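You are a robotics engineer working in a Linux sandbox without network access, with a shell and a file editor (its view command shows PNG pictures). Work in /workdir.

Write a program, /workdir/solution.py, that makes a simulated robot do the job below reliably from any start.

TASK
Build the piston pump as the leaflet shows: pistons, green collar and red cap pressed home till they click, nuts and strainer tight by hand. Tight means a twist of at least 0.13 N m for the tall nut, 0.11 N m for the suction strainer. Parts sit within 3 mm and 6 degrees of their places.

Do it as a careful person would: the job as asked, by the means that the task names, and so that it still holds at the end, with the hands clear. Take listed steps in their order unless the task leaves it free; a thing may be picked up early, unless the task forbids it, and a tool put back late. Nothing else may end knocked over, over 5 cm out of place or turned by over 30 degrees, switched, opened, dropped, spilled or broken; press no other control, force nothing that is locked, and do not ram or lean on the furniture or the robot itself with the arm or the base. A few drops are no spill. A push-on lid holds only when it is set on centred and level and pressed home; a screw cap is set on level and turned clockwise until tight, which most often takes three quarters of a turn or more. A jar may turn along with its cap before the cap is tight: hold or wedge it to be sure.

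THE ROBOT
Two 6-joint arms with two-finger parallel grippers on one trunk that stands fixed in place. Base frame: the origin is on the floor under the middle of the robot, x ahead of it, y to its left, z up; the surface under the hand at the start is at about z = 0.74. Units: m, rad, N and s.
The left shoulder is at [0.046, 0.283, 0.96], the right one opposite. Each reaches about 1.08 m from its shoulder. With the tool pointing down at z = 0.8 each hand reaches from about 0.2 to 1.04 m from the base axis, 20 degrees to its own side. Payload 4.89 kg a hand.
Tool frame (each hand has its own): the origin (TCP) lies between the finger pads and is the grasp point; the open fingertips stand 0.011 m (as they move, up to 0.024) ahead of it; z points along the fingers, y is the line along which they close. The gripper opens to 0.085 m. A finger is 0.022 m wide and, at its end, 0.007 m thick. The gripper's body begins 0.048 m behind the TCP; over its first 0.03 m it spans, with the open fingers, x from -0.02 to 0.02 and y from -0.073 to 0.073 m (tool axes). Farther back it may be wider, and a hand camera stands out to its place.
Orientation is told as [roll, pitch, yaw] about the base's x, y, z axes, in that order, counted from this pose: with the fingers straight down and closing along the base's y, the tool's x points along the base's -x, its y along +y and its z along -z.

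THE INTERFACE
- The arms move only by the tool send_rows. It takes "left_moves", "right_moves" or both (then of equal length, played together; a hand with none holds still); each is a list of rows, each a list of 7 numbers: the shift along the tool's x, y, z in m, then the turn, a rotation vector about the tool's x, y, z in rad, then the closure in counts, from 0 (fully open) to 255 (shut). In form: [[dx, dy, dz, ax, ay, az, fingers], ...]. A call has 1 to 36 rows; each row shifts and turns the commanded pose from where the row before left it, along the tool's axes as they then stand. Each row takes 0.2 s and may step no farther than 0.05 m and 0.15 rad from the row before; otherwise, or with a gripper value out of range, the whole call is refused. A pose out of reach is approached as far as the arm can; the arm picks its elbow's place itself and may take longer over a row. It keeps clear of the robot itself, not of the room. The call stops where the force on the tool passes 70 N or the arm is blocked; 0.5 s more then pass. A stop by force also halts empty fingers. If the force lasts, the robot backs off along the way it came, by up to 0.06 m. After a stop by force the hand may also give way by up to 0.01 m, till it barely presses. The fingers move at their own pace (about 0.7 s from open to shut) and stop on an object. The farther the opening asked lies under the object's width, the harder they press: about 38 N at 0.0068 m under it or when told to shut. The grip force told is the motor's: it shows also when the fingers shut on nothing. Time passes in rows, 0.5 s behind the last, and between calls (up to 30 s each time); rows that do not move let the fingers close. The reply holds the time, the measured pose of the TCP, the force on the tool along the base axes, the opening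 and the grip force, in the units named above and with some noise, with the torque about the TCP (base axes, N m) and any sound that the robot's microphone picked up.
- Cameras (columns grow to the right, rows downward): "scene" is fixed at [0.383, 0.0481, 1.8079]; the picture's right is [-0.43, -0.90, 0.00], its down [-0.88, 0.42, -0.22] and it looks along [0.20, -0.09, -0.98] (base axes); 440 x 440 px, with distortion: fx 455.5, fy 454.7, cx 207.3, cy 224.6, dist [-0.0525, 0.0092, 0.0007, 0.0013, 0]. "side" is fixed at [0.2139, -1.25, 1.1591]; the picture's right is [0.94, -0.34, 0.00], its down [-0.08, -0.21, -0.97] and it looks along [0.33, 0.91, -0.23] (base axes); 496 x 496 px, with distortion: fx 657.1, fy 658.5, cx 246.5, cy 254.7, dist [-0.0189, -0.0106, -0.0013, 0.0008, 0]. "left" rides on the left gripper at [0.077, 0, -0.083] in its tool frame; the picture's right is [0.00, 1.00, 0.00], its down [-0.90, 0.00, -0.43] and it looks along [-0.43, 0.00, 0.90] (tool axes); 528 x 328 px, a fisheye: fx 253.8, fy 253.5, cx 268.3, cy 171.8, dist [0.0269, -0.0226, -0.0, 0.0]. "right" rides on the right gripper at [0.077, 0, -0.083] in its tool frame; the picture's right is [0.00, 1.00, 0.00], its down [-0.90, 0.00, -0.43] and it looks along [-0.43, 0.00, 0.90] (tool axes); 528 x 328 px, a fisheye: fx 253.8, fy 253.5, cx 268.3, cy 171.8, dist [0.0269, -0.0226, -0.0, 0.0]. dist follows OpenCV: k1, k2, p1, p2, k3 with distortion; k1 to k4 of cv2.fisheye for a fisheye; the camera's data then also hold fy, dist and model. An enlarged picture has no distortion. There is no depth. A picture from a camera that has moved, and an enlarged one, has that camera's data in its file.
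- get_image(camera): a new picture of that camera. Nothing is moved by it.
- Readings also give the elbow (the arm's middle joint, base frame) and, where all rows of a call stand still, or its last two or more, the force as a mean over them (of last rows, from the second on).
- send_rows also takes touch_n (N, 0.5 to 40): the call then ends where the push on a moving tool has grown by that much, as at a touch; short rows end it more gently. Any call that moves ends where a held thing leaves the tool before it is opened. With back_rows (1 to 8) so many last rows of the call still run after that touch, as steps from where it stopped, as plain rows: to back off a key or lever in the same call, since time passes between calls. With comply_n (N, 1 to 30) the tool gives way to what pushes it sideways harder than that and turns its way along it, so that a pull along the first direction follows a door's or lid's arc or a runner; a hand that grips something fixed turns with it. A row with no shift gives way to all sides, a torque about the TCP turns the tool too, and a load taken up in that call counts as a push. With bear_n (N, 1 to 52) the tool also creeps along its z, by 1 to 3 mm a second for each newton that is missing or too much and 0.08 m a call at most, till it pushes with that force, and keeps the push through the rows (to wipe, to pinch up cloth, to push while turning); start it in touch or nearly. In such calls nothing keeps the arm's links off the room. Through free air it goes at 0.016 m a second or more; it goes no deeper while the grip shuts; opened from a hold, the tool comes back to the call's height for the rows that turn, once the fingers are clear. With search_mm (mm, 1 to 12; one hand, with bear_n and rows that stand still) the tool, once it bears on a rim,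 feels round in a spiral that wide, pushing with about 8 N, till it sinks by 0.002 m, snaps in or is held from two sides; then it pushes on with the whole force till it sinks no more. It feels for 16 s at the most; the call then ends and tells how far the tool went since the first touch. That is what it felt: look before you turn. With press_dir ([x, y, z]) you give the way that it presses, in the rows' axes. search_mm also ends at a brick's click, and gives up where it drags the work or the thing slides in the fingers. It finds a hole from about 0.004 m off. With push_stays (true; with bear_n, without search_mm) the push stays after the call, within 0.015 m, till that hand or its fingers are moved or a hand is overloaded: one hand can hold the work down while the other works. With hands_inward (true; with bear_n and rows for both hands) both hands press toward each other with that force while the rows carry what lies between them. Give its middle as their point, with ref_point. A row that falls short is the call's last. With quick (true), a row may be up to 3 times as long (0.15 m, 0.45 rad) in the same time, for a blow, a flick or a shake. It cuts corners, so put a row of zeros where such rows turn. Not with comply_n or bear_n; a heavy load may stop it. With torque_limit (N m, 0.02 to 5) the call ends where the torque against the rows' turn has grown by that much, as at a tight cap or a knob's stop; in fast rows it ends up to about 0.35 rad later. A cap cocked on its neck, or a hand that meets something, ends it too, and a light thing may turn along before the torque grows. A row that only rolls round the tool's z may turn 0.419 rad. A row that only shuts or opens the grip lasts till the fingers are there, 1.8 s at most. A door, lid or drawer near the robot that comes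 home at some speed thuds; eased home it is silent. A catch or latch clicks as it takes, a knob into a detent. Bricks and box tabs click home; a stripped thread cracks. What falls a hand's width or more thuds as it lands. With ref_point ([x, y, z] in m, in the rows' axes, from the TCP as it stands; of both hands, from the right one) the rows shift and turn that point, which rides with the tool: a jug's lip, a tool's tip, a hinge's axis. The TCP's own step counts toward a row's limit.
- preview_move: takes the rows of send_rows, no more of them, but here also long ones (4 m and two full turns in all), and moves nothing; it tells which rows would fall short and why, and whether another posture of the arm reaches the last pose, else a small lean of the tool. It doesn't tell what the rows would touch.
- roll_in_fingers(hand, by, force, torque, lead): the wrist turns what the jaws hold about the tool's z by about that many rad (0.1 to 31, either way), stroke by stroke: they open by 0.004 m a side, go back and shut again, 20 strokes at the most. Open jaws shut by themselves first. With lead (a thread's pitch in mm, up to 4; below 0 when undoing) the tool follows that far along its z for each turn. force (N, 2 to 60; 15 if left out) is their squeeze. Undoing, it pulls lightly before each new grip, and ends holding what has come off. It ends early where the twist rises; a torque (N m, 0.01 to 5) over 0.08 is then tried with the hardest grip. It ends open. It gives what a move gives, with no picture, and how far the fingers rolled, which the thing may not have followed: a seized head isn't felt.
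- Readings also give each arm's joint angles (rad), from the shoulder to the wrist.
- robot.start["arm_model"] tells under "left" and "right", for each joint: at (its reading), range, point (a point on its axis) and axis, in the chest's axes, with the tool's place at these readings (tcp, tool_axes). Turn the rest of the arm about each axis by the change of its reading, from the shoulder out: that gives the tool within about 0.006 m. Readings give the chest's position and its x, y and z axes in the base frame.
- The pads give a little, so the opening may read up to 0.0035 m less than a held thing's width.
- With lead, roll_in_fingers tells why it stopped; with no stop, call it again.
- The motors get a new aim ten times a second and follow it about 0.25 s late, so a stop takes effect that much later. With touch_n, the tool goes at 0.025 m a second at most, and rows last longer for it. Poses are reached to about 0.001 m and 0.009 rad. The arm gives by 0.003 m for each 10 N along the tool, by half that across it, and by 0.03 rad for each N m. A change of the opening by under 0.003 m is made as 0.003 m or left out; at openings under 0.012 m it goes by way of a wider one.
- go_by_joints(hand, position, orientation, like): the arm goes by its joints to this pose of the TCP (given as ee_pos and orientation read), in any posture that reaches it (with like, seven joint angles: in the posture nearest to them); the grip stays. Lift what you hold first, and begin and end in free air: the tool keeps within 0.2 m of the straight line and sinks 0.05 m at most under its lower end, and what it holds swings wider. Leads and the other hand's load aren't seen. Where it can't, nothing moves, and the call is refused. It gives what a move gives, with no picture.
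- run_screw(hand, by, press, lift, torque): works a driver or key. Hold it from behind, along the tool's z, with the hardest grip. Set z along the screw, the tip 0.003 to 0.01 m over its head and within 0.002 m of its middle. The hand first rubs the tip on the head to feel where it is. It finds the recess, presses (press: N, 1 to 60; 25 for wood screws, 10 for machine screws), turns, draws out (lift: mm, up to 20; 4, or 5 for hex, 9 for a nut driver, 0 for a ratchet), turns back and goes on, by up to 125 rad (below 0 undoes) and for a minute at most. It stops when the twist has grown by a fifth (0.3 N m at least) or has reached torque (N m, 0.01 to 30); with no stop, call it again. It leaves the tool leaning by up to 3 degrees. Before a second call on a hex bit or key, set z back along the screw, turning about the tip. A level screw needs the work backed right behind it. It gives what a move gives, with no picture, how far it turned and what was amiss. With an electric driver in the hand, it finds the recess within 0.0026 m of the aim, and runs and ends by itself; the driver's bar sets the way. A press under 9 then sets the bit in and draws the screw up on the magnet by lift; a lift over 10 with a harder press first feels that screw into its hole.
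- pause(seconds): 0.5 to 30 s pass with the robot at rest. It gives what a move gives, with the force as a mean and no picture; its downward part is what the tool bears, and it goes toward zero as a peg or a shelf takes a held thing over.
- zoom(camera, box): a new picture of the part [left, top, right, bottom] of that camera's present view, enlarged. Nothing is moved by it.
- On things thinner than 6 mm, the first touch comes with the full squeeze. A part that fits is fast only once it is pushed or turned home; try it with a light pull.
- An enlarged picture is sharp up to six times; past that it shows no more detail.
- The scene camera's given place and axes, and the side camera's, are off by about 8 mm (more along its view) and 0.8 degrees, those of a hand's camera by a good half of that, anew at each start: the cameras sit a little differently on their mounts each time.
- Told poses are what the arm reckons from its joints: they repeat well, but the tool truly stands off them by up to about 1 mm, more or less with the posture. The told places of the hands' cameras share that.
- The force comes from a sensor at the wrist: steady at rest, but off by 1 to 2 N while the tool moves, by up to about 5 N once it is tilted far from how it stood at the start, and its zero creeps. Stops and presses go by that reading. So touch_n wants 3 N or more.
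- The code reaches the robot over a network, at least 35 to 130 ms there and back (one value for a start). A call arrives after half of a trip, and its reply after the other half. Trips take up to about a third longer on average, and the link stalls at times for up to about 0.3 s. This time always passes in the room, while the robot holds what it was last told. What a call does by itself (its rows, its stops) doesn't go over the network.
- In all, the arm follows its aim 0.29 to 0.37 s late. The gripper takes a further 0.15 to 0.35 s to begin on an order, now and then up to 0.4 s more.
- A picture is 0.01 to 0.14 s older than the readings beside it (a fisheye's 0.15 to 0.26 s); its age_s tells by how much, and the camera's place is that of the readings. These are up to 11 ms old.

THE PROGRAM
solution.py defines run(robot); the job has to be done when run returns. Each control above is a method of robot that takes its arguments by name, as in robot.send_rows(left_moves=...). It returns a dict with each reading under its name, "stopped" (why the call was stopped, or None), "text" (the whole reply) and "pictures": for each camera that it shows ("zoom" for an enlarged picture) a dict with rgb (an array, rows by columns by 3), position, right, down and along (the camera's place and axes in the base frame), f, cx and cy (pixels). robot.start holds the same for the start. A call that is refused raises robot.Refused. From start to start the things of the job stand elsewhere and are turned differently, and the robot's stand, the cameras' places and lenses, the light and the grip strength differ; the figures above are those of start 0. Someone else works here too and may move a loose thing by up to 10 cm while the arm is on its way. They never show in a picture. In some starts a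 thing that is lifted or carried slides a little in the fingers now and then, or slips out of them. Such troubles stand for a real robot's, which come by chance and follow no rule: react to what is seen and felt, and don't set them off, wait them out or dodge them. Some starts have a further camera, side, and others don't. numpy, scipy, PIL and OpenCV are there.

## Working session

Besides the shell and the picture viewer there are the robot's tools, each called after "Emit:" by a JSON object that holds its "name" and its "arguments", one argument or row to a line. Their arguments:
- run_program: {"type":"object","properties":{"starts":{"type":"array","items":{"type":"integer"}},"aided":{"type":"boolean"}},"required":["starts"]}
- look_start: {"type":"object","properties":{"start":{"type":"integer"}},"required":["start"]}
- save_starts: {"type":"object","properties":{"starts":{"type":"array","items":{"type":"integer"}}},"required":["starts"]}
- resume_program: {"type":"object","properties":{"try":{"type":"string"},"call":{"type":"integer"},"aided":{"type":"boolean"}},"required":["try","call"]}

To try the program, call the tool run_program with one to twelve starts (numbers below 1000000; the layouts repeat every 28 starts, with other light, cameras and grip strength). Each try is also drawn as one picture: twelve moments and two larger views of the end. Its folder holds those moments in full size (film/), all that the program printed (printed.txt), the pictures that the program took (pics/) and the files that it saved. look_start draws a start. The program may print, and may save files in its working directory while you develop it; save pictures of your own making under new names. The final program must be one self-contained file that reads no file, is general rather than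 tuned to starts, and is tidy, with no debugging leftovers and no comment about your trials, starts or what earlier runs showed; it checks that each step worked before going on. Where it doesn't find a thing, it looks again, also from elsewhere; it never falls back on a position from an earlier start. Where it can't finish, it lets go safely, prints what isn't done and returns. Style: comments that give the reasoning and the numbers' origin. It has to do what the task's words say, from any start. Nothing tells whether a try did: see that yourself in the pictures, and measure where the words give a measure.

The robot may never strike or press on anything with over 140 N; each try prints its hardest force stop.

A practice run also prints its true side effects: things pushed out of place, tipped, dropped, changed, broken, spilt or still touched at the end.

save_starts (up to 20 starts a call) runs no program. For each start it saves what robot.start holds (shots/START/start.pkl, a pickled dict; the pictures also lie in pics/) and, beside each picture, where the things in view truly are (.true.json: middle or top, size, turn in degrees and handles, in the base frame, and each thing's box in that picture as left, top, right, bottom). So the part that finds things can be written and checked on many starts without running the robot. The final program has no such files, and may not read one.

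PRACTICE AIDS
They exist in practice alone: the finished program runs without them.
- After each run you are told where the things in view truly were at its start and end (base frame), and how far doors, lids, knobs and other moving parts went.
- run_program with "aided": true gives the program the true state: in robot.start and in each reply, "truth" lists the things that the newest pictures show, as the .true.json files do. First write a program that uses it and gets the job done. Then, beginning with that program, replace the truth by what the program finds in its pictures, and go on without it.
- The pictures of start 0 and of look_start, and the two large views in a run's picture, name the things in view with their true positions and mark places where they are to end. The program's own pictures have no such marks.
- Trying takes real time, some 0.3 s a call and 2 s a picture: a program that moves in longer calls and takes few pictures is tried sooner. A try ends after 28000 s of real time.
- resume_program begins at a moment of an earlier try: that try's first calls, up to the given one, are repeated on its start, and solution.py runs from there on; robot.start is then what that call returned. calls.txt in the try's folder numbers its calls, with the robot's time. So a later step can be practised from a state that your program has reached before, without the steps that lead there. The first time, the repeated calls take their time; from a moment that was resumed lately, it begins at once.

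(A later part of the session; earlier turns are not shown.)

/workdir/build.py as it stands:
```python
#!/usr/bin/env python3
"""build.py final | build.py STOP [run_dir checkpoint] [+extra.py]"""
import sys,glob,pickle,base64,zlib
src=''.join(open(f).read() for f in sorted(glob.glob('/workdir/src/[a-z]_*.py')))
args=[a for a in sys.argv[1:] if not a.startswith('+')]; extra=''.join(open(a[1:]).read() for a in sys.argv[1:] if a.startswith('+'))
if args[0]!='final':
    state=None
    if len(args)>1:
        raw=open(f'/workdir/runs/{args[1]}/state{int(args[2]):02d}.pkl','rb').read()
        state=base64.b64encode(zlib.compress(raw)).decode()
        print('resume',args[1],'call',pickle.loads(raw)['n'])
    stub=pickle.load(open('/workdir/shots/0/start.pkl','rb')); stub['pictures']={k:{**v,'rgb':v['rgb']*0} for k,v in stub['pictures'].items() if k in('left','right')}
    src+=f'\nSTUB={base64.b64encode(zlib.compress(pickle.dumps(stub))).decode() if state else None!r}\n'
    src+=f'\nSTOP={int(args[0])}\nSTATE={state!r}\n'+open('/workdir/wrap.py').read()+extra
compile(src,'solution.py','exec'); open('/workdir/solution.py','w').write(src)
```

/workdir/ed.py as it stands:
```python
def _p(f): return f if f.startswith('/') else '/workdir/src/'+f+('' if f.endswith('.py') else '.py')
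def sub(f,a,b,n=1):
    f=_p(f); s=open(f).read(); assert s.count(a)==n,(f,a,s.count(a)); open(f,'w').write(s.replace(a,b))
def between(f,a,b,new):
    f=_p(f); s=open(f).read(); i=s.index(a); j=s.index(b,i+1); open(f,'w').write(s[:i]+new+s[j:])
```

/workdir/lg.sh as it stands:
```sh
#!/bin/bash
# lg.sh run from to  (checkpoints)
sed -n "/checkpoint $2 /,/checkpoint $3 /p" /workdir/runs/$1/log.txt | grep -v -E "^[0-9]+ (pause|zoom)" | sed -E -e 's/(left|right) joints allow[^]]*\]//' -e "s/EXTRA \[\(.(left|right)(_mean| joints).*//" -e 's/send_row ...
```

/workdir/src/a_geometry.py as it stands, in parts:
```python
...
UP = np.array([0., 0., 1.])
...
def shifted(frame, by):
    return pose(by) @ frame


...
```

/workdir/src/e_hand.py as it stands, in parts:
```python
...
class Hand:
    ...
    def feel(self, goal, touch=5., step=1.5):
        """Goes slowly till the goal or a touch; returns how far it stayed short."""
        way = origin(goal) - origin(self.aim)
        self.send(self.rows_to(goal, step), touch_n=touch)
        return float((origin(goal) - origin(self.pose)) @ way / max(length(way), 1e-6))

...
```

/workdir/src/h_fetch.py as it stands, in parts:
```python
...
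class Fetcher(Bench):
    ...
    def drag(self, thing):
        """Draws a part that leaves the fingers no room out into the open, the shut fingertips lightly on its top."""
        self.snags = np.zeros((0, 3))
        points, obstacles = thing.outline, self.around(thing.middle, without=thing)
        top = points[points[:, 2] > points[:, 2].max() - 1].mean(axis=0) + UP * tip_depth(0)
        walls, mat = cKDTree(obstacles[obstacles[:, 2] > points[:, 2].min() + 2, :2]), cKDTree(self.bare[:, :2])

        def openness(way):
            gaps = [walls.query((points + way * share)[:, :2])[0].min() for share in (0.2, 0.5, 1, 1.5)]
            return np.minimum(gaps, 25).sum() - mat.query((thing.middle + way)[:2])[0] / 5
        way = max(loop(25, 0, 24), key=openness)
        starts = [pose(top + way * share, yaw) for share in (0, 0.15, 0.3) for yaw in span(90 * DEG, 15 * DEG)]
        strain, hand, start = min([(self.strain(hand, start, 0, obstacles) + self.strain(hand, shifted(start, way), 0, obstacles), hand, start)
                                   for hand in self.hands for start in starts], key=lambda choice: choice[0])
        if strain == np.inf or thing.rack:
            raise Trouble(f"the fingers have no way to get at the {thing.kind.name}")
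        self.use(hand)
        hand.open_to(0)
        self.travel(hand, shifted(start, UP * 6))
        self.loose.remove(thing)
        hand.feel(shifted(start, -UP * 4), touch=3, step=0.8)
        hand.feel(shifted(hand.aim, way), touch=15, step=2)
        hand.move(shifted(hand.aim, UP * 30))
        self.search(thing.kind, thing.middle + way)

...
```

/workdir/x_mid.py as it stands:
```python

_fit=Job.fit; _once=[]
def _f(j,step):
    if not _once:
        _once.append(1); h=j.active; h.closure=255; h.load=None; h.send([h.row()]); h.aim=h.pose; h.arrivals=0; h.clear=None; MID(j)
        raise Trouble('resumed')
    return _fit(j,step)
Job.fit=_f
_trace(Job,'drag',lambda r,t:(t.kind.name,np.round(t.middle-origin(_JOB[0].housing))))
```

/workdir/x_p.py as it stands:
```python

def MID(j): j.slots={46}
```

Emit:
{"name": "resume_program", "arguments": {
  "try": "036_start35",
  "call": 216
}}

```text
start 35: the program ran to its end; ended at 589 s after 130 calls; force stops 0; side effects: none; picture: runs/037_start35/film.png
truly, at the start (base frame, m): main bearing middle [0.535, -0.084, 0.746], turned -155.0 degrees; camshaft middle [0.862, -0.229, 0.772], turned -165.0 degrees; cam bearing middle [0.86, -0.067, 0.747], turned 124.0 degrees; pump element middle [0.634, 0.043, 0.753], turned -166.0 degrees; transfer tube middle [0.571, -0.336, 0.755], turned 122.0 degrees; pump element middle [0.555, 0.09, 0.753], turned 148.0 degrees; transfer tube middle [0.807, -0.232, 0.755], turned 16.0 degrees; pump element middle [0.556, 0.159, 0.753], turned 178.0 degrees; transfer tube middle [0.875, -0.125, 0.755], turned -43.0 degrees; collector ring middle [0.645, -0.529, 0.755], turned -44.0 degrees; sprung piston middle [0.785, 0.166, 0.758], turned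 -90.0 degrees; tall nut middle [0.653, -0.282, 0.77], turned -90.0 degrees; sprung piston middle [0.785, 0.12, 0.758], turned -90.0 degrees; tall nut middle [0.711, -0.308, 0.762], turned -116.0 degrees; sprung piston middle [0.785, 0.074, 0.758], turned -90.0 degrees; tall nut middle [0.644, -0.361, 0.762], turned -109.0 degrees
truly, at the end (base frame, m): main bearing middle [0.686, -0.115, 0.773], turned -172.0 degrees; camshaft middle [0.862, -0.229, 0.772], turned -165.0 degrees; cam bearing middle [0.86, -0.067, 0.747], turned 124.0 degrees; pump element middle [0.737, -0.115, 0.787], turned 176.0 degrees; transfer tube middle [0.571, -0.336, 0.755], turned 122.0 degrees; pump element middle [0.66, -0.159, 0.787], turned 55.0 degrees; transfer tube middle [0.807, -0.232, 0.755], turned 16.0 degrees; pump element middle [0.66, -0.071, 0.787], turned -49.0 degrees; transfer tube middle [0.875, -0.125, 0.755], turned -43.0 degrees; collector ring middle [0.645, -0.529, 0.755], turned -44.0 degrees; sprung piston middle [0.785, 0.166, 0.758], turned -91.0 degrees; tall nut middle [0.653, -0.282, 0.77], turned -90.0 degrees; sprung piston middle [0.774, 0.153, 0.753], turned 51.0 degrees; tall nut middle [0.711, -0.308, 0.762], turned -116.0 degrees; sprung piston middle [0.722, -0.115, 0.788], turned -90.0 degrees; tall nut middle [0.644, -0.361, 0.762], turned -109.0 degrees
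Attempt 1: resumed.
Given up: no sprung piston was found.
Not done: sprung piston, sprung piston, camshaft, cam bearing, green collar, transfer tube, transfer tube, transfer tube, collector ring, tall nut, tall nut, tall nut, red cap, suction strainer.
fitted 5 calls 329 real 499
```

```bash
cd /workdir && grep -v "pause\|zoom" runs/037_start35/log.txt | cut -c1-200 | head -70
```

```text
==== checkpoint 5 resumed
200  right=1 c=255 | t357 at[ 61.8 235.  140.    0.1 -16.8  -0. ] err[ 55.  235.9  72.7] F[ 0.5  0.2 -0.9] Tq[-0.04  0.06 -0.03] w0.0 f31.5 || 
PRINT Attempt 1: resumed.
201  right=26 c=255 | t363 at[-282.7 -436.   307.7    0.1   -0.2   -0.1] err[ 0.8 -0.2 -0.9] F[-0.1  1.   0. ] Tq[-0.16 -0.01  0.  ] w0.0 f31.8 || 
202  left=19 c=0 | t368 at[ 53.8 235.7 322.5  -0.1  -0.    0.2] err[ 0.3  0.7 -0.5] F[-0.2  0.   0.5] Tq[-0.01 -0.01  0.01] w85.3 f0.1 || 
   <survey> (array([ 62., 235.]), [('sprung piston', np.float64(0.56), array([ 90., 268.,   4.]), 91)])
205  left=8 c=0 | t372 at[ 89.6 268.9  93.9  -0.1  -0.    0.2] err[ 0.3  1.1 -0.1] F[ 0.3 -0.3  0.4] Tq[0.05 0.05 0.02] w85.3 f0.1 || 
   fit@207 sprung piston q 0.88 in housing [ 88.3 268.2   0.   -0.1  -0.   -0. ] tilt 0
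   <plan> ('sprung piston', None, None, None)
208  left=1 c=0 | t374 at[ 88.2 268.8 106.2  -0.1  -0.1   0.2] err[-0.1  0.7  0.2] F[ 0.2  0.5 -0.2] Tq[-0.07  0.04  0.  ] w85.3 f0.0 || 
   fit@210 sprung piston q 0.89 in housing [ 88.6 268.2   0.   -0.1  -0.   -0. ] tilt 0
   <plan> ('sprung piston', None, None, None)
211  left=1 c=255 | t378 at[ 88.2 268.8 106.   -0.1  -0.    0.2] err[-0.1  0.5 -0. ] F[ 0.2  0.4 -0.1] Tq[-0.06  0.05  0.  ] w0.0 f21.5 || 
212  left=3 c=255 | t379 at[ 83.5 263.6  55.8  -0.1  -0.    0.2] err[0.2 0.7 0. ] F[0.2 0.2 0.7] Tq[-0.02  0.02  0.03] w0.0 f20.5 || 
213  left=13 touch_n=3 c=255 | t383 at[ 83.8 263.3  47.4  -0.1  -0.    0.2] err[0.5 0.4 1.6] F[ 0.4 -0.2  1.7] Tq[0.05 0.09 0.01] w0.0 f21.1 || stopped in row 13 (left hand): the force on the tool cha
214  left=13 touch_n=15 c=255 | t386 at[ 65.2 245.4  47.6  -0.1  -0.1   0.2] err[-0.9 -0.3  0.2] F[ 1.1 -0.1 -0.2] Tq[ 0.02  0.18 -0.01] w0.0 f21.3 || 
215  left=1 c=255 | t387 at[ 65.3 245.6  77.5  -0.1  -0.1   0.2] err[-0.8 -0.1  0.1] F[ 0.1  0.  -0.1] Tq[-0.01  0.04 -0.01] w0.0 f21.3 || 
216  left=9 c=255 | t390 at[ 59.6 251.  322.7  -0.1   0.2  -0.3] err[ 0.4  0.4 -0.3] F[ 0.5 -0.1  0.2] Tq[ 0.01  0.08 -0.01] w0.0 f21.0 || 
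217  left=1 c=0 | t392 at[ 59.7 250.9 322.7  -0.1   0.2  -0.3] err[ 0.3  0.1 -0.1] F[0.4 0.  0.1] Tq[-0.02  0.07 -0.01] w85.3 f0.0 || 
   <survey> (array([ 72., 250.]), [('sprung piston', np.float64(0.93), array([ 88., 268.,  10.]), 0)])
   <drag> ('sprung piston', array([ 89., 268.,  10.]))
   <plan> ('sprung piston', None, None, None)
220  left=8 c=0 | t396 at[ 88.1 268.3 106.1  -0.1   0.2  -0.3] err[0.5 0.4 0.1] F[0.5 0.  0.1] Tq[-0.01  0.07  0.01] w85.3 f0.1 || 
   fit@222 sprung piston q 0.88 in housing [ 88.6 268.    0.   -0.1  -0.   -0. ] tilt 0
   <plan> ('sprung piston', None, None, None)
223  left=1 c=255 | t400 at[ 87.9 268.2 106.1  -0.1   0.2  -0.3] err[0.1 0.2 0.1] F[0.6 0.2 0.2] Tq[-0.03  0.09  0.01] w0.0 f31.6 || 
224  left=3 c=255 | t401 at[ 83.3 262.5  55.8  -0.1  -0.2   0.2] err[ 0.  -0.1  0. ] F[ 0.5  0.  -0.2] Tq[0.01 0.08 0.02] w0.0 f31.3 || 
225  left=13 touch_n=3 c=255 | t405 at[ 83.1 262.9  47.5  -0.1  -0.2   0.2] err[-0.2  0.3  1.7] F[-0.1  0.2  0.9] Tq[-0.01  0.02  0.  ] w0.0 f31.5 || stopped in row 13 (left hand): the force on the to
226  left=13 touch_n=15 c=255 | t408 at[ 65.1 244.5  47.1  -0.1  -0.2   0.2] err[-0.3 -0.8 -0.4] F[ 0.6  0.4 -0.3] Tq[-0.03  0.1  -0.02] w0.0 f31.6 || 
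227  left=1 c=255 | t409 at[ 64.9 244.3  77.   -0.1  -0.3   0.1] err[-0.5 -1.  -0.5] F[ 0.4  0.  -0.2] Tq[ 0.02  0.08 -0.01] w0.0 f31.4 || 
228  left=9 c=255 | t412 at[ 60.4 251.2 322.9  -0.1   0.4  -0.3] err[ 1.2  0.8 -0.1] F[ 0.3  0.  -0.1] Tq[ 0.    0.06 -0.01] w0.0 f31.4 || 
229  left=1 c=0 | t414 at[ 60.4 251.2 323.   -0.1   0.4  -0.3] err[0.6 0.4 0.1] F[ 0.6  0.  -0.1] Tq[ 0.    0.09 -0.01] w85.3 f0.0 || 
   <survey> (array([ 72., 250.]), [('sprung piston', np.float64(0.95), array([ 89., 268.,  10.]), 0)])
   <drag> ('sprung piston', array([ 89., 268.,  10.]))
   <plan> ('sprung piston', None, None, None)
232  left=8 c=0 | t418 at[ 88.6 269.5 106.   -0.1  -0.    0.1] err[0.6 1.4 0. ] F[ 0.7 -0.1  0.6] Tq[0.   0.13 0.  ] w85.3 f0.1 || 
   fit@234 sprung piston q 0.89 in housing [ 88.5 267.8   0.   -0.1  -0.   -0. ] tilt 0
   <plan> ('sprung piston', None, None, None)
235  left=1 c=255 | t421 at[ 88.5 269.4 106.2  -0.1  -0.    0.1] err[0.3 0.8 0.2] F[ 0.8 -0.2  0.5] Tq[0.02 0.14 0.  ] w0.0 f31.3 || 
236  left=3 c=255 | t422 at[ 83.7 262.9  56.   -0.1  -0.    0.1] err[0.5 0.4 0.2] F[-0.2  0.4  0.3] Tq[-0.05 -0.03  0.01] w0.0 f31.6 || 
237  left=13 touch_n=3 c=255 | t426 at[ 83.7 262.5  47.3  -0.1  -0.    0.1] err[0.5 0.  1.5] F[0.5 0.2 0.9] Tq[-0.02  0.09  0.02] w0.0 f31.5 || stopped in row 13 (left hand): the force on the tool cha
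238  left=13 touch_n=15 c=255 | t429 at[ 65.6 244.5  47.3  -0.1  -0.    0.1] err[-0.4 -0.4  0. ] F[ 0.6 -0.1 -0.1] Tq[0.03 0.1  0.  ] w0.0 f30.9 || 
239  left=1 c=255 | t430 at[ 65.8 244.7  78.   -0.1  -0.1   0.1] err[-0.2 -0.2  0.7] F[ 0.2 -0.2  0.3] Tq[0.05 0.05 0.  ] w0.0 f31.5 || 
240  left=9 c=255 | t433 at[ 59.8 250.5 322.1  -0.1  -0.    0.1] err[ 0.6  0.3 -0.9] F[ 0.3 -0.2 -0.3] Tq[ 0.03  0.07 -0.02] w0.0 f31.3 || 
241  left=1 c=0 | t435 at[ 59.7 250.8 322.4  -0.1  -0.   -0.2] err[ 0.2  0.4 -0.1] F[ 0.1 -0.5  0.1] Tq[ 0.06  0.03 -0.01] w85.3 f0.0 || 
   <survey> (array([ 72., 250.]), [('sprung piston', np.float64(0.99), array([ 88., 268.,  10.]), 0)])
   <drag> ('sprung piston', array([ 89., 268.,  10.]))
   <plan> ('sprung piston', None, None, None)
244  left=8 c=0 | t439 at[ 86.9 268.4 105.4  -0.1  -0.   -0.2] err[-0.8  0.1 -0.6] F[0.1 0.2 0.4] Tq[-0.03  0.03 -0.01] w85.3 f0.1 || 
   fit@246 sprung piston q 0.88 in housing [ 88.4 268.1   0.   -0.1  -0.   -0. ] tilt 0
   <plan> ('sprung piston', None, None, None)
247  left=1 c=255 | t442 at[ 86.8 268.3 105.6  -0.1  -0.   -0.2] err[-0.6 -0.  -0.2] F[0.2 0.1 0.3] Tq[-0.02  0.04  0.  ] w0.0 f29.9 || 
248  left=3 c=255 | t444 at[ 82.9 263.1  55.8  -0.1   0.2  -0.1] err[-0.2  0.3  0. ] F[ 0.5 -0.3  0.5] Tq[0.02 0.09 0.01] w0.0 f29.8 || 
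249  left=13 touch_n=3 c=255 | t447 at[ 82.8 263.   47.5  -0.1   0.2  -0.1] err[-0.3  0.2  1.7] F[-0.3  0.1  0.3] Tq[-0.01 -0.01 -0.01] w0.0 f29.9 || stopped in row 13 (left hand): the force on the to
250  left=13 touch_n=15 c=255 | t450 at[ 65.1 244.8  47.4  -0.1   0.2  -0.1] err[-0.  -0.6 -0.1] F[-0.1 -0.6 -0.1] Tq[ 0.09 -0.01  0.  ] w0.0 f29.8 || 
251  left=1 c=255 | t451 at[ 64.3 244.9  77.4  -0.1   0.2  -0.2] err[-0.8 -0.5 -0.1] F[ 0.4 -0.2 -0.2] Tq[ 0.01  0.07 -0.01] w0.0 f29.6 || 
252  left=9 c=255 | t454 at[ 59.6 249.6 322.6  -0.1  -0.2   0.3] err[ 0.4 -0.9 -0.4] F[ 0.2 -0.1 -0.3] Tq[0.01 0.03 0.  ] w0.0 f29.6 || 
253  left=1 c=0 | t456 at[ 59.5 249.6 322.9  -0.1  -0.2   0.3] err[ 0.1 -0.5  0.1] F[ 0.2 -0.1 -0.4] Tq[0.02 0.04 0.  ] w85.3 f0.0 || 
   <survey> (array([ 72., 250.]), [('sprung piston', np.float64(0.92), array([ 89., 268.,  10.]), 0)])
   <drag> ('sprung piston', array([ 89., 268.,  10.]))
   <plan> ('sprung piston', None, None, None)
256  left=8 c=0 | t460 at[ 87.8 267.5 106.5  -0.1   0.2  -0.2] err[-0.4 -0.2  0.5] F[0.4 0.1 0.5] Tq[-0.03  0.08  0.01] w85.3 f0.1 || 
   fit@258 sprung piston q 0.87 in housing [ 88.3 268.1   0.   -0.1  -0.   -0. ] tilt 0
   <plan> ('sprung piston', None, None, None)
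259  left=1 c=255 | t464 at[ 87.8 267.5 106.6  -0.1   0.2  -0.2] err[-0.2 -0.2  0.4] F[0.6 0.1 0.3] Tq[-0.02  0.1   0.01] w0.0 f31.2 || 
260  left=3 c=255 | t465 at[ 82.4 261.8  55.6  -0.1   0.2  -0.2] err[-0.6 -1.  -0.2] F[0.1 0.1 0. ] Tq[-0.03  0.02 -0.01] w0.0 f31.3 || 
261  left=13 touch_n=3 c=255 | t468 at[ 82.2 262.1  47.5  -0.1   0.2  -0.2] err[-0.8 -0.7  1.7] F[0.  0.2 1. ] Tq[0.   0.02 0.02] w0.0 f31.3 || stopped in row 13 (left hand): the force on the tool cha
262  left=13 touch_n=15 c=255 | t472 at[ 64.6 244.6  47.   -0.1   0.2  -0.2] err[ 0.1  0.1 -0.5] F[0.4 0.1 0.3] Tq[-0.01  0.08 -0.02] w0.0 f31.5 || 
263  left=1 c=255 | t472 at[ 64.7 244.2  77.6  -0.1   0.2  -0.2] err[ 0.2 -0.3  0.1] F[0.1 0.  0.4] Tq[ 0.    0.03 -0.02] w0.0 f31.4 || 
264  left=9 c=255 | t475 at[ 58.1 249.3 323.1  -0.1  -0.1   0.1] err[-1.1 -1.2  0.1] F[ 0.8 -0.1  0.2] Tq[ 0.01  0.13 -0.04] w0.0 f31.5 || 
```

```bash
cd /workdir && python3 - <<'EOF'
from ed import *
sub('h_fetch','''        hand.feel(shifted(hand.aim, way), touch=15, step=2)
''','''        hand.feel(shifted(hand.aim, -UP * 1.5), touch=15)         # which presses with some 5 N
        hand.feel(shifted(hand.aim, way), touch=15, step=2)
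''')
EOF
./build.py 7 036_start35 5 +x_mid.py +x_p.py
```

```text
resume 036_start35 call 199
```

Emit:
{"name": "resume_program", "arguments": {
  "try": "036_start35",
  "call": 216
}}

```text
start 35: the program ran to its end; ended at 599 s after 134 calls; force stops 0; side effects: none; picture: runs/038_start35/film.png
truly, at the start (base frame, m): main bearing middle [0.535, -0.084, 0.746], turned -155.0 degrees; camshaft middle [0.862, -0.229, 0.772], turned -165.0 degrees; cam bearing middle [0.86, -0.067, 0.747], turned 124.0 degrees; pump element middle [0.634, 0.043, 0.753], turned -166.0 degrees; transfer tube middle [0.571, -0.336, 0.755], turned 122.0 degrees; pump element middle [0.555, 0.09, 0.753], turned 148.0 degrees; transfer tube middle [0.807, -0.232, 0.755], turned 16.0 degrees; pump element middle [0.556, 0.159, 0.753], turned 178.0 degrees; transfer tube middle [0.875, -0.125, 0.755], turned -43.0 degrees; collector ring middle [0.645, -0.529, 0.755], turned -44.0 degrees; sprung piston middle [0.785, 0.166, 0.758], turned -90.0 degrees; tall nut middle [0.653, -0.282, 0.77], turned -90.0 degrees; sprung piston middle [0.785, 0.12, 0.758], turned -90.0 degrees; tall nut middle [0.711, -0.308, 0.762], turned -116.0 degrees; sprung piston middle [0.785, 0.074, 0.758], turned -90.0 degrees; tall nut middle [0.644, -0.361, 0.762], turned -109.0 degrees
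truly, at the end (base frame, m): main bearing middle [0.685, -0.116, 0.773], turned -172.0 degrees; camshaft middle [0.862, -0.229, 0.772], turned -165.0 degrees; cam bearing middle [0.86, -0.067, 0.747], turned 124.0 degrees; pump element middle [0.736, -0.116, 0.787], turned 174.0 degrees; transfer tube middle [0.571, -0.336, 0.755], turned 122.0 degrees; pump element middle [0.659, -0.16, 0.787], turned 57.0 degrees; transfer tube middle [0.807, -0.232, 0.755], turned 16.0 degrees; pump element middle [0.659, -0.071, 0.787], turned -47.0 degrees; collector ring middle [0.645, -0.529, 0.755], turned -44.0 degrees; sprung piston middle [0.667, -0.084, 0.788], turned 30.0 degrees; tall nut middle [0.653, -0.282, 0.77], turned -90.0 degrees; sprung piston middle [0.666, -0.146, 0.788], turned -29.0 degrees; tall nut middle [0.711, -0.308, 0.762], turned -116.0 degrees; sprung piston middle [0.721, -0.116, 0.788], turned -90.0 degrees; tall nut middle [0.644, -0.361, 0.762], turned -109.0 degrees; lock collar middle [0.61, 0.307, 0.744], turned 114.0 degrees
Attempt 1: resumed.
Attempt 2: the sprung piston is not in the fingers as it should be.
Attempt 3: the sprung piston is not in the fingers as it should be.
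fitted 7 calls 333 real 204
```

```bash
cd /workdir && grep -v "pause\|zoom" runs/038_start35/log.txt | cut -c1-180 | sed -n 10,64p
```

```text
208  left=1 c=0 | t374 at[ 88.4 268.3 105.6  -0.1  -0.1   0.2] err[ 0.6  0.2 -0.4] F[0.  0.  0.2] Tq[ 0.    0.01 -0.01] w85.3 f0.1 || 
   fit@210 sprung piston q 0.90 in housing [ 88.4 268.1   0.   -0.1  -0.   -0. ] tilt 0
   <plan> ('sprung piston', None, None, None)
211  left=1 c=255 | t378 at[ 88.4 268.3 105.5  -0.1  -0.    0.2] err[ 0.4  0.2 -0.4] F[0.4 0.  0.5] Tq[0.02 0.08 0.  ] w0.0 f21.1 || 
212  left=3 c=255 | t380 at[ 83.4 263.7  55.9  -0.1  -0.    0.2] err[0.3 0.9 0.1] F[ 0.  -0.2  0.7] Tq[ 0.03 -0.01  0.01] w0.0 f21.6 || 
213  left=13 touch_n=3 c=255 | t383 at[ 83.6 263.4  47.4  -0.1  -0.    0.2] err[0.5 0.6 1.6] F[ 0.  -0.3  1. ] Tq[0.06 0.02 0.  ] w0.0 f21.2 || stopped in row 13 (left hand): the f
214  left=1 touch_n=15 c=255 | t384 at[ 83.6 263.4  47.4  -0.1  -0.1   0.2] err[0.  0.  1.5] F[-0.2 -0.2  3. ] Tq[0.07 0.02 0.  ] w0.0 f20.9 || 
215  left=13 touch_n=15 c=255 | t387 at[ 66.  245.2  45.2  -0.1  -0.1   0.2] err[ 0.1 -0.6 -0.7] F[0.4 0.3 0. ] Tq[-0.04  0.09 -0.01] w0.0 f21.0 || 
216  left=1 c=255 | t388 at[ 65.4 245.5  76.4  -0.1  -0.1   0.2] err[-0.5 -0.3  0.5] F[ 0.1 -0.1 -0.1] Tq[ 0.01  0.04 -0.01] w0.0 f21.6 || 
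217  left=9 c=255 | t391 at[ 59.9 251.3 322.4  -0.1   0.2  -0.3] err[ 0.7  0.8 -0.6] F[ 0.2 -0.5  0.2] Tq[ 0.08  0.03 -0.02] w0.0 f20.8 || 
218  left=1 c=0 | t392 at[ 59.9 251.2 322.4  -0.1   0.2  -0.3] err[ 0.4  0.3 -0.3] F[-0.1 -0.5  0.1] Tq[ 0.07  0.   -0.02] w85.3 f0.0 || 
   <survey> (array([ 72., 250.]), [('sprung piston', np.float64(0.74), array([ 70., 254.,   4.]), 91)])
   <drag> ('sprung piston', array([ 89., 268.,  10.]))
   <plan> ('sprung piston', 'left', array([  2.9 , -16.68, -12.52]), None)
221  left=5 c=0 | t396 at[107.5 235.7 185.8   2.6   0.   -0.3] err[0.2 0.7 0.1] F[ 0.  -0.7  0.7] Tq[0.1  0.01 0.01] w85.3 f0.1 || 
   fit@223 piston rack q 0.92 in housing [107.7 234.5  -0.   -0.   -0.   -0. ] tilt 0
   <plan> ('sprung piston', 'left', array([44.72,  0.  ,  0.  ]), array([ 47.87, 204.99,   4.  ,   0.  ,  90.  , 179.86]))
224  left=8 c=0 | t400 at[ 70.1 254.   93.7  44.6   0.2  -0.1] err[ 0.4 -0.5 -0.3] F[ 0.2 -0.2  0.5] Tq[0.03 0.04 0.  ] w85.3 f0.1 || 
   fit@226 sprung piston q 0.83 in housing [ 81.4 261.8   7.   41.8  89.  180. ] tilt 91
   <plan> ('sprung piston', 'left', array([41.91,  0.  , -0.  ]), array([ 47.87, 204.99,   4.  ,   0.  ,  90.  , 179.86]))
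227  left=1 c=189 | t403 at[ 70.1 253.9  93.8  44.6   0.2  -0.1] err[ 0.3 -0.5 -0.1] F[ 0.4 -0.2  0.4] Tq[0.03 0.08 0.  ] w21.6 f0.0 || 
228  left=2 c=189 | t404 at[ 71.  252.3  44.3  42.   -0.2   0.2] err[ 0.  -0.2 -0.2] F[0.1 0.1 0.4] Tq[0.   0.04 0.  ] w21.6 f0.0 || 
229  left=1 c=189 | t405 at[ 71.1 252.4  44.4  42.2  -0.2   0.2] err[ 0.1 -0.1 -0.1] F[0.4 0.2 0.6] Tq[-0.02  0.08 -0.01] w21.6 f0.0 || 
230  left=6 touch_n=5.0 c=189 | t407 at[ 71.2 252.4  29.6  42.1   0.2  -0.1] err[ 0.2 -0.1  0.2] F[0.4 0.8 0.4] Tq[-0.1   0.05  0.  ] w21.6 f0.0 || 
231  left=1 c=255 | t409 at[ 71.7 251.9  34.8  42.   -0.1  -0.4] err[ 0.7 -0.6  5.4] F[-0.1 -0.6  9.4] Tq[0.06 0.03 0.01] w0.0 f31.7 || 
PRINT Attempt 2: the sprung piston is not in the fingers as it should be.
232  left=3 c=255 | t410 at[ 71.7 251.9  34.8  42.   -0.1  -0.4] err[0. 0. 0.] F[ 0.  -0.5  9. ] Tq[0.04 0.04 0.01] w0.0 f31.7 || 
233  left=1 c=255 | t411 at[ 69.8 253.2  38.6  41.5   0.2  -0. ] err[-1.2  0.7 -5.9] F[ 0.8 -0.2 -0.4] Tq[0.03 0.12 0.01] w0.0 f31.7 || 
234  left=10 c=255 | t414 at[ 60.2 250.1 323.9   0.2  -0.    0.1] err[ 1.  -1.8  0.9] F[0.  0.  0.2] Tq[ 0.    0.03 -0.02] w0.0 f31.3 || 
235  left=1 c=0 | t416 at[ 60.2 250.3 324.1  -0.1  -0.    0.1] err[ 0.5 -0.7  0.7] F[-0.2  0.2  0.1] Tq[-0.03  0.   -0.02] w85.3 f0.1 || 
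   <survey> (array([ 73., 252.]), [('sprung piston', np.float64(0.72), array([ 72., 253.,   4.]), 91)])
   <plan> ('sprung piston', 'left', array([-41.76,   0.  ,   1.  ]), array([ 34.68, 277.96,   4.  ,   0.  ,  90.  ,  89.86]))
238  left=8 c=0 | t419 at[ 71.2 253.4  94.2 -41.7   0.3   0.1] err[0.  0.2 0.2] F[0.2 0.  0.5] Tq[0.   0.03 0.  ] w85.3 f0.0 || 
   fit@240 sprung piston q 0.77 in housing [ 82.2 260.6   7.   41.7  89.  180. ] tilt 91
   <plan> ('sprung piston', 'left', array([  3.06, -16.68, -12.52]), None)
241  left=9 c=0 | t424 at[107.9 234.1 182.7   2.8   0.    0.3] err[ 0.2 -0.4  0. ] F[-0.2 -0.1 -0.3] Tq[ 0.   -0.02 -0.01] w85.3 f0.0 || 
   fit@243 piston rack q 0.91 in housing [108.  234.6  -0.   -0.   -0.   -0. ] tilt 0
   <plan> ('sprung piston', 'left', array([  3.08, -16.68, -12.52]), None)
244  left=1 c=189 | t427 at[108.  234.3 182.7   2.8   0.    0.3] err[ 0.3 -0.1  0. ] F[-0.2 -0.2 -0.3] Tq[ 0.02 -0.02 -0.01] w22.3 f0.1 || 
245  left=7 c=189 | t429 at[ 74.2 288.   51.5   3.  -16.8 -12.5] err[0.3 0.  0.8] F[-0.7  0.2  0.4] Tq[ 0.02 -0.05  0.  ] w22.3 f0.0 || 
246  left=1 c=189 | t430 at[ 74.1 288.   51.5   3.  -16.7 -12.4] err[0.2 0.  0.8] F[-0.5  0.   0.7] Tq[ 0.06 -0.02  0.  ] w22.3 f0.1 || 
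247  left=6 touch_n=5.0 c=189 | t432 at[ 78.6 284.3  35.    3.  -16.7 -12.4] err[-0.3 -0.2  0.3] F[-0.3  0.1  0.2] Tq[ 0.03 -0.02 -0.02] w22.3 f0.1 || 
248  left=1 c=255 | t433 at[ 78.5 284.2  35.    3.  -16.7 -12.4] err[-0.4 -0.3  0.3] F[-0.4 -0.2  0.2] Tq[ 0.04  0.   -0.02] w13.7 f38.8 || 
249  left=6 touch_n=10 c=255 | t435 at[ 62.6 284.2  33.6   2.9 -16.4 -12.4] err[ 0.7 -0.3 -0.2] F[-0.3  0.4  0.1] Tq[-0.03  0.   -0.02] w13.7 f38.8 || 
   <grasp> ('sprung piston', array([  3.34,  -0.05, -20.44, 139.  ,  71.74, 140.51]))
250  left=29 c=255 | t440 at[  6.   31.  147.2 108.3 -14.3 -12.4] err[ 8.3 34.9 55.6] F[0.4 0.7 0.5] Tq[-0.11  0.08 -0.03] w0.0 f31.3 || heard: thud / stopped in row 23 (left hand)
PRINT Attempt 3: the sprung piston is not in the fingers as it should be.
251  left=3 c=255 | t442 at[  6.   31.  147.2 108.2 -14.3 -12.3] err[0. 0. 0.] F[0.2 0.8 0.7] Tq[-0.13  0.04 -0.05] w0.0 f31.7 || 
252  left=25 c=255 | t447 at[-26.7  -0.2 167.6  -0.1   0.2  -0.1] err[-0.1 -0.1  0.1] F[ 0.5 -0.4 -0.5] Tq[ 0.05  0.09 -0.03] w0.0 f31.2 || 
253  left=1 c=0 | t449 at[-26.6  -0.1 167.7  -0.1   0.2  -0.1] err[0.1 0.1 0.1] F[ 0.5 -0.2 -0.4] Tq[ 0.02  0.09 -0.03] w85.3 f0.1 || 
   housing moved [ 0.37 -0.3  -0.01]
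   <on_its_guide> None
256  left=25 c=0 | t456 at[-286.4  665.8  310.9   -0.2   -0.    -0. ] err[-1.   0.1 -0.7] F[ 0.1 -0.2  0.5] Tq[0.02 0.03 0.01] w85.3 f0.1 || 
257  right=19 c=255 | t461 at[ -2.1  31.8 316.3   0.3  -0.1  -0.1] err[-0.7  0.6 -0.7] F[ 0.1  0.8 -0.1] Tq[-0.12  0.02  0.  ] w0.0 f31.4 || 
258  right=1 c=0 | t463 at[ -2.1  31.5 316.5   0.2  -0.2  -0.1] err[-0.4  0.  -0.2] F[ 0.4  0.8 -0.1] Tq[-0.12  0.06  0.01] w85.3 f0.1 || 
```

```bash
cd /workdir && grep -v "pause\|zoom" runs/038_start35/log.txt | cut -c1-180 | sed -n 65,130p | grep -v "^[0-9]* *\(left\|right\)=.*f0.[0-9] || $" ; W=190 ./lg.sh 036_start38 7 8; grep -B6 -A6 "PRINT Attempt" runs/036_start38/log.txt | cut -c1-250
```

```text
   <survey> (array([ 6., 31.]), [('sprung piston', np.float64(0.8), array([148.,  42.,  10.]), 91), ('sprung piston', np.float64(0.77), array([ 72., 252.,   7.]), 91)])
   <plan> ('sprung piston', 'right', array([-0.23,  0.  , -1.  ]), array([153.94, 102.18,  10.  ,   0.  ,  90.  , -89.94]))
   fit@263 sprung piston q 0.75 in housing [ 148.9   29.7    7.   -89.5   89.  -180. ] tilt 91
   <plan> ('sprung piston', 'right', array([ 0.31,  0.  , -1.  ]), array([153.94, 102.18,  10.  ,   0.  ,  90.  , -89.94]))
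268  right=1 c=255 | t476 at[141.5  43.3  24.6   0.4   0.1  -0.9] err[-0.3  0.3 -0.2] F[-0.1  0.9  0.6] Tq[-0.12 -0.01  0.  ] w25.9 f38.5 || 
   <grasp> ('sprung piston', array([   7.39,  -13.02,  -17.76,  -35.92,   89.86, -125.94]))
269  right=8 c=255 | t478 at[147.5 116.2  45.8  -0.1  -0.1   0.2] err[0.2 0.6 1. ] F[-0.2  1.1 -0.3] Tq[-0.16 -0.02  0.  ] w25.9 f38.8 || 
270  right=11 touch_n=5.0 c=255 | t481 at[147.5 116.   24.6  -0.1  -0.1   0.1] err[0.2 0.4 9.8] F[0.  0.1 1.6] Tq[-0.05  0.03  0.02] w25.9 f38.5 || stopped in row 10 (right hand): 
   <plan> ('sprung piston', 'right', array([ 90., -14.,   0.]), None)
   fit@276 sprung piston q 0.76 in housing [ 158.8  103.9    7.   -87.8   89.  -180. ] tilt 91
   <plan> ('sprung piston', 'right', array([ 92.05, -13.  ,  -0.  ]), None)
281  right=1 c=255 | t500 at[159.7  96.1  25.9  92.2 -13.1   0.1] err[ 0.7 -0.2 -0. ] F[0.4 1.2 0.3] Tq[-0.17  0.01  0.01] w14.0 f39.0 || 
   <grasp> ('sprung piston', array([   3.33,   -0.06,  -20.04, -179.32,   75.88, -179.27]))
282  right=13 c=255 | t503 at[  2.   -2.6  92.1 120.  -14.    0.5] err[ 1.  -0.8  0.4] F[ 0.7  1.2 -0.1] Tq[-0.19  0.1   0.02] w14.0 f39.1 || 
283  right=1 c=255 | t504 at[  1.5  -2.5  67.5 120.1 -14.1   0.1] err[ 0.5 -0.7  0.8] F[0.4 1.1 0. ] Tq[-0.17  0.06  0.02] w14.0 f38.8 || 
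284  right=1 c=255 | t505 at[  1.5  -2.5  67.6 120.1 -14.2   0.1] err[ 0.5 -0.7  0.9] F[ 0.6  1.3 -0.3] Tq[-0.18  0.08  0.02] w14.0 f38.8 || 
285  right=1 c=255 | t506 at[  1.7  -1.6  66.6 120.1 -14.2   0.1] err[ 0.7  0.2 -0.1] F[-0.1  1.5 -0.1] Tq[-0.22 -0.01  0.03] w14.0 f38.8 || 
286  right=12 touch_n=7 c=255 | t509 at[ -7.5  12.7  66.5 120.1 -14.1   0.1] err[-0.1 -0.2 -0.2] F[ 1.1 -0.2 -1.7] Tq[-0.17  0.    0.03] w14.0 f38.7 || 
   <insert> ('sprung piston', 0.2)
290  right=1 c=255 | t514 at[ -3.4   6.2  85.3 120.2  -4.8   0.4] err[ 0.  -0.1  0.1] F[-0.1  0.9 -0.2] Tq[-0.15  0.    0.01] w0.0 f31.4 || 
291  right=7 touch_n=5.0 c=255 | t516 at[ -3.6   6.2  67.3 120.2  -4.8   0.4] err[ 0.  -0.1  0.1] F[-0.2  0.2  0.1] Tq[-0.04 -0.02 -0.02] w0.0 f31.3 || 
292  right=14 touch_n=25 c=255 | t520 at[ -6.2   9.8  68.1 119.8  -4.1   0.3] err[  7.2 -13.5   0.9] F[ 1.4 -2.5  0.3] Tq[-0.15 -0.11  0.  ] w0.0 f29.1 || heard: snap / stopped in 
293  right=1 c=255 | t520 at[ -4.2   7.5  66.  120.   -5.6  -0.2] err[-0.6  1.2 -1.2] F[0.3 0.7 0.2] Tq[-0.14  0.05  0.  ] w0.0 f31.2 || 
   <tamp> ('sprung piston', -0.2, 'snap')
==== checkpoint 6 call 293 real 137s
294  right=26 c=255 | t526 at[-25.3  -0.4 167.8   0.3  -0.    0.3] err[ 1.2 -0.5  0.2] F[-0.7  0.5 -0.8] Tq[-0.07 -0.07  0.  ] w0.0 f31.4 || 
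   housing moved [-0.36  0.84 -0.03]
   <plan> ('sprung piston', 'left', array([41.82,  0.  ,  0.  ]), array([ 47.7 , 204.48,   4.  ,   0.  ,  90.  , 179.81]))
   fit@304 sprung piston q 0.80 in housing [ 82.1 260.    7.   43.6  89.  180. ] tilt 91
   <plan> ('sprung piston', 'left', array([-46.36,   0.  ,   1.  ]), array([ 34.46, 277.44,   4.  ,   0.  ,  90.  ,  89.81]))
309  left=1 c=255 | t555 at[ 67.2 255.5  29.6 -46.2  -0.2   1. ] err[-0.5 -0.3  0.3] F[0.1 0.1 0.8] Tq[0.01 0.01 0.  ] w25.9 f39.1 || 
   <grasp> ('sprung piston', array([   6.98,   12.97,  -22.77, -164.31,   89.88,  -74.13]))
310  left=12 c=255 | t558 at[ 27.1 264.4  49.2   0.1  -0.1   0.1] err[-0.3 -0.1 -0.5] F[ 0.4 -0.2  0.6] Tq[0.01 0.08 0.  ] w25.9 f38.6 || 
311  left=10 touch_n=5.0 c=255 | t560 at[ 27.4 264.2  29.6   0.2  -0.1   0.1] err[ 0.  -0.3  9.9] F[-0.1  0.2  0.7] Tq[-0.04  0.02 -0.01] w25.9 f38.9 || stopped in row 9 (left hand
   <plan> ('sprung piston', 'left', array([-90., -14.,   0.]), None)
   fit@317 sprung piston q 0.64 in housing [ 34.3 276.3   7.   92.3  89.  180. ] tilt 91
   <plan> ('sprung piston', 'left', array([-87.66, -13.  ,   0.  ]), None)
==== checkpoint 7 call 255 real 405s
256 right=26 c=255 | t426 at[-26.6 0. 167.4 -0.5 -0. 0.2] err[-0.4 0.7 -0.3] F[0.7 0.3 0.6] Tq[-0.05 0.13 0.01] w0.0 f29.7 
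257 right=1 c=0 | t428 at[-26.5 -0.1 167.3 -0.2 -0. 0.2] err[-0.1 0.2 -0.2] F[1.4 0.2 1.1] Tq[-0.02 0.22 0.02] w85.2 f0.0 
 housing moved [-0.37 -0.58 0.03]
260 right=6 c=0 | t431 at[-8.1 0.2 320.2 -0.2 -0. 0.2] err[-0.1 0.2 0.2] F[1.2 0.5 0.4] Tq[-0.09 0.19 0.] w85.2 f0.0 
 <plan> ('camshaft', 'right', array([65.77, 0. , 0.]), None)
263 right=12 c=0 | t436 at[115.4 -104.3 143.4 66.1 0.1 0.1] err[0.4 0.4 -0.6] F[0.5 0. 0.8] Tq[-0.03 0.1 0.01] w85.2 f0.1 
 fit@265 camshaft q 0.89 in housing [115.6 -104.4 0. 70.5 -0. -0.] tilt 0
 <plan> ('camshaft', 'right', array([10.57, -0. , -0.]), None)
266 right=1 c=189 | t442 at[115.3 -104.3 143.5 66.1 0.1 -0.] err[0.2 0.3 -0.4] F[0.6 0.5 1.1] Tq[-0.08 0.13 0.01] w22.0 f0.1 
267 right=11 c=189 | t445 at[115.7 -104.3 93.7 10.5 0.3 0.] err[0. 0.1 -0.8] F[0.9 0. 1.6] Tq[0. 0.16 0.] w22.0 f0.1 
268 right=1 c=189 | t446 at[115.8 -104.4 94. 10.5 0.2 0.] err[0.1 0. -0.5] F[0.8 0.3 1.3] Tq[-0.05 0.15 0.01] w22.0 f0.0 
271 right=8 touch_n=5.0 c=189 | t450 at[115.8 -104.4 70.7 10.5 0.2 0.] err[0.1 0. 0.2] F[0.8 0.4 1.5] Tq[-0.06 0.13 0.02] w22.0 f0.1 
272 right=1 c=255 | t451 at[115.7 -104.5 70.8 10.5 -0.2 -0.3] err[0. -0.1 0.3] F[0.9 0.7 1.4] Tq[-0.14 0.11 0.] w14.0 f37.4 
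 <grasp> ('camshaft', array([0.06, -0. , -70.69, 60.08, -0.09, -0.15]))
273 right=36 c=255 | t459 at[-0.3 0.3 134. -149.7 0.3 0.2] err[-0.2 0.4 16.3] F[0.8 0.3 -0.5] Tq[-0.05 0.14 0.01] w13.6 f36.9 
274 right=1 c=255 | t460 at[0. 0.1 117.9 -150.2 0.3 0.2] err[0.1 0.2 0.2] F[0.7 0.3 0.] Tq[-0.04 0.12 0.01] w13.6 f37.1 
 held@276 camshaft kept 0.64 
 <measure> [0.06 -0. -70.69 60.08 -0.09 -0.15]
277 right=1 c=255 | t462 at[-0.2 0.3 112.7 -150.2 0.3 0.2] err[-0.1 0.4 0.] F[0.7 0.8 -0.1] Tq[-0.12 0.11 0.02] w13.6 f36.6 
278 right=17 touch_n=7 c=255 | t467 at[0.3 0. 90.3 -150.2 0.3 0.1] err[0.4 0.1 2.6] F[0.7 0.4 0.8] Tq[-0.08 0.1 0.] w13.6 f36.3 || stopped in row 17: TOUCH EXTRA [('stopped in row 17 (right 
 <insert> ('camshaft', 2.6)
279 right=1 c=192 | t468 at[0.3 0. 90.3 -150.2 0.3 0.2] err[0. 0. 0.] F[0.5 0.2 0.9] Tq[-0.04 0.11 0.] w21.2 f0.2 
280 right=1 c=192 | t469 at[-0.2 0. 113.6 -150.2 0.3 0.2] err[-0.4 0.1 -0.5] F[0.5 0.3 0.8] Tq[-0.05 0.09 -0.02] w21.2 f0.1 
281 right=1 c=192 | t470 at[-0.2 0.4 112.9 -150.2 0. -0.3] err[-0.2 0.4 0.1] F[0.5 0.4 0.5] Tq[-0.07 0.09 0.] w21.2 f0.1 
282 right=1 c=255 | t471 at[-0.1 0.3 112.9 -150.2 0. -0.3] err[0. 0.1 0.] F[0.7 0.6 0.8] Tq[-0.09 0.13 -0.01] w0.0 f29.5 
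283 right=10 touch_n=10.0 c=255 | t474 at[-0.1 0.3 104.4 -150.2 0. -0.3] err[-0.1 0.3 6.2] F[0.8 0.5 2.3] Tq[-0.04 0.2 0.02] w0.0 f29.2 || stopped in row 10: TOUCH EXTRA [('stopped in row 10
284 right=1 c=255 | t475 at[-0.3 0.3 112.6 -150.3 -0.2 0.4] err[-0.3 0.3 -0.2] F[1. 0.5 1.1] Tq[-0.08 0.17 -0.01] w0.0 f28.8 
 <tamp> ('camshaft', -1.8, '')
==== checkpoint 8 call 284 real 458s
333  right=1 c=255 | t546 at[  0.2  -0.5 109.2   0.2   0.1  -0.1] err[-0.1 -0.5 -0.6] F[0.6 0.2 1.7] Tq[-0.02  0.11  0.02] w32.8 f36.7 || 
334  right=18 touch_n=7 c=255 | t548 at[  0.4  -0.4 104.3   0.2   0.1  -0.2] err[ 0.1 -0.4 21.5] F[0.6 0.5 0.5] Tq[-0.07  0.12 -0.02] w32.8 f36.9 || stopped in row 7 (right hand): the force on the tool changed by as much as was asked; the commanded p
335  right=8 bear_n=9 search_mm=3.5 press_dir=[-0.  0.  1.] c=255 | t567 at[ 1.8 -1.1 81.8  0.2 -0.2 -0. ] err[  1.4  -0.7 -22.5] F[1.3 1.7 8. ] Tq[-0.08  0.01  0.  ] w32.8 f37.3 || the right tool went since the first touch: [0.0008, -0.0009, -0.0003
   <insert> ('green collar', np.float64(1.0))
336  right=1 c=135 | t569 at[ 1.8 -1.  81.9  0.2 -0.2 -0. ] err[  1.4  -0.6 -22.4] F[0.5 0.7 1.2] Tq[-0.12  0.11 -0.01] w39.6 f0.0 || 
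337  right=1 c=135 | t570 at[ 1.2 -1.9 90.4  0.2 -0.2 -0. ] err[  0.8  -1.5 -25.6] F[0.4 1.  0.5] Tq[-0.15  0.07 -0.02] w39.6 f0.0 || 
PRINT Attempt 1: the right arm did not get where it was sent: out of reach.
338  right=4 c=135 | t571 at[-26.1  -0.5 167.6   0.2   0.2  -0.2] err[ 0.1  0.1 -0.1] F[0.9 0.6 0.8] Tq[-0.1   0.15 -0.01] w39.6 f0.1 || 
339  right=1 c=0 | t572 at[-26.   -0.3 167.5   0.2   0.3  -0.2] err[ 0.1  0.2 -0.1] F[1.2 0.8 0.7] Tq[-0.13  0.19 -0.01] w85.2 f0.1 || 
340 pause seconds=0.5 || 
341 zoom camera=right box=[168, 73, 360, 265] EXTRA [('2.49 times; it has an f, cx and cy of its own', '')]
   housing moved [0.86 0.06 0.  ]
   <on_its_guide> 1.1717031217229077
```

```bash
cd /workdir && W=330 ./lg.sh 036_start38 8 10 | sed -E 's/Tq\[[^]]*\]//' | grep -v "f0.[0-9] $" | cut -c1-250; cat t30.py | head -30; grep -o "camshaft middle \[[0-9., -]*0.789\], turned [-0-9.]*" -h runs/*/*.txt 2>/dev/null | head
```

```text
==== checkpoint 8 call 284 real 458s
285 right=29 c=255 | t481 at[-26.1 -1.4 166.8 0.3 -0.2 0.3] err[0.1 -0.8 -0.9] F[1. 0.6 0.8]  w0.0 f29.2 
 housing moved [-0.04 -0.12 0.]
 <plan> ('cam bearing', 'right', array([15., 0., 0.]), None)
 fit@294 cam bearing q 0.97 in housing [-163.8 71.4 -0. -0. -0. -0.] tilt 0
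 <plan> ('cam bearing', 'right', array([15., 0., -0.]), None)
301 right=1 c=255 | t500 at[-163.5 70.9 31.6 15. 0.1 0.2] err[0.3 -0.5 0.7] F[1.3 0. 1.1]  w38.0 f36.0 
 <grasp> ('cam bearing', array([-0.22, -0.06, -31.53, -15.01, -0.14, -0.08]))
302 right=11 c=255 | t503 at[0.5 -2.4 120.7 -0.1 -0. -0.1] err[0.2 -0.4 0.2] F[0.9 0.1 0.8]  w38.0 f36.8 
 held@304 cam bearing kept 0.89 
 <measure> [-0.22 -0.06 -31.53 -15.01 -0.14 -0.08]
305 right=1 c=255 | t505 at[0.4 -2.2 115.2 -0.1 0.1 -0.1] err[0.1 -0.2 -0.3] F[1.5 0.3 0.9]  w38.0 f36.8 
306 right=23 touch_n=7 c=255 | t511 at[0.5 -2.3 80.8 -0.1 0.1 -0.1] err[0.2 -0.3 -0.2] F[0.5 0.7 0.8]  w38.0 f36.6 
 <insert> ('cam bearing', 8.3)
311 right=14 touch_n=10.0 c=174 | t519 at[0.4 -1.9 77.9 -0.1 0.1 -0.1] err[0.4 0.1 5.9] F[0.5 0.6 1.5]  w26.8 f0.1 || stopped in row 14: TOUCH EXTRA [('stopped in row 14 (right hand)', "the force on the tool changed by as much as was asked; the comma
 <tamp> ('cam bearing', -2.1, '')
==== checkpoint 9 call 312 real 494s
 housing moved [-0.04 0.09 -0.02]
 <plan> ('green collar', 'right', array([23.79, 0. , -0.]), None)
 fit@322 green collar q 0.86 in housing [39.4 321.8 0. -6.7 -0. -0.] tilt 0
 <plan> ('green collar', 'right', array([23.32, -0. , -0.]), None)
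329 right=1 c=255 | t540 at[39.8 321.5 25.8 23.1 -0. -0.1] err[0.4 -0.3 -0.5] F[0.5 0.7 1.5]  w32.8 f37.1 
 <grasp> ('green collar', array([-0.25, 0.05, -25.78, -29.77, 0.06, 0.1]))
330 right=16 c=255 | t544 at[0.3 -0.3 114.7 0.2 0.1 -0.2] err[0. -0.3 -0.1] F[0.2 0.9 1.4]  w32.8 f36.7 
 held@332 green collar kept 0.65 
 <measure> [-0.25 0.05 -25.78 -29.77 0.06 0.1]
333 right=1 c=255 | t546 at[0.2 -0.5 109.2 0.2 0.1 -0.1] err[-0.1 -0.5 -0.6] F[0.6 0.2 1.7]  w32.8 f36.7 
334 right=18 touch_n=7 c=255 | t548 at[0.4 -0.4 104.3 0.2 0.1 -0.2] err[0.1 -0.4 21.5] F[0.6 0.5 0.5]  w32.8 f36.9 || stopped in row 7: TOUCH EXTRA [('stopped in row 7 (right hand)', "the force on the tool changed by as much as was asked; the command
335 right=8 bear_n=9 search_mm=3.5 press_dir=[-0. 0. 1.] c=255 | t567 at[1.8 -1.1 81.8 0.2 -0.2 -0.] err[1.4 -0.7 -22.5] F[1.3 1.7 8.]  w32.8 f37.3 || the right tool went since the first touch: [0.0008, -0.0009, -0.0003] EXTRA [('the right tool went 
 <insert> ('green collar', np.float64(1.0))
PRINT Attempt 1: the right arm did not get where it was sent: out of reach.
 housing moved [0.86 0.06 0.]
 <on_its_guide> 1.1717031217229077
345 right=16 touch_n=30 c=195 | t585 at[0.7 0.6 88. -90.2 -0. 0.1] err[0.7 0.6 17.7] F[-0.2 0.4 6.]  w16.0 f0.2 || heard: snap / stopped in row 14: TOUCH EXTRA [('heard', 'snap'), ('stopped in row 14 (right hand)', "the force on the tool changed by a
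 <tamp> ('green collar', -0.3, 'snap')
==== checkpoint 10 call 346 real 587s
from dev import *
import json,re
L=[('024_start0',252),('024_start39',255),('024_start39',271),('026_start32',234),('026_start49',454),('028_start30',229),('028_start37',488),('029_start56',266),('029_start58',275),('030_start40',265),('030_start46',262),('023_start29',92),('023_start33',63),('022_start22',238)]
def truth(run):
    n=int(run.split('start')[1])%28
    d=json.load(open(f'shots/{n}/pics/000_scene.true.json')); d=d['things'] if isinstance(d,dict) else d
    return [t for t in d if t['name']=='camshaft']
V=[]
for run,n in L:
    try: v=load(run,n)
    except Exception as e: print(run,n,'x',e); continue
    t=truth(run)
    if not t: print(run,'no truth'); continue
    t=t[0]; near=np.array(t['centre'])*1e3
    f=locate(v,CAMSHAFT,near,0,10,False)
    if f is None: print(run,'none'); continue
    d=f.middle-v.eye; look=np.arctan2(d[1],d[0])/DEG
    err=wrap(yaw_of(f.frame)/DEG-t['yaw'],360)
    print(run,n,'rel',round(wrap(t['yaw']-look,360)),'err',round(err,1),'px',round(v.pixel_size(f.middle),3),'pos',np.round(f.middle-near,1))
    V.append((v,f,t['yaw']))
if __name__=='__main__':
    ims=[]
    for v,f,_ in V[-8:-2]:
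        ims.append(over(v,CAMSHAFT.shape,f.frame,scale=1))
    for i,im in enumerate(ims): cv2.imwrite(f'v/c{i}.png',im)
```

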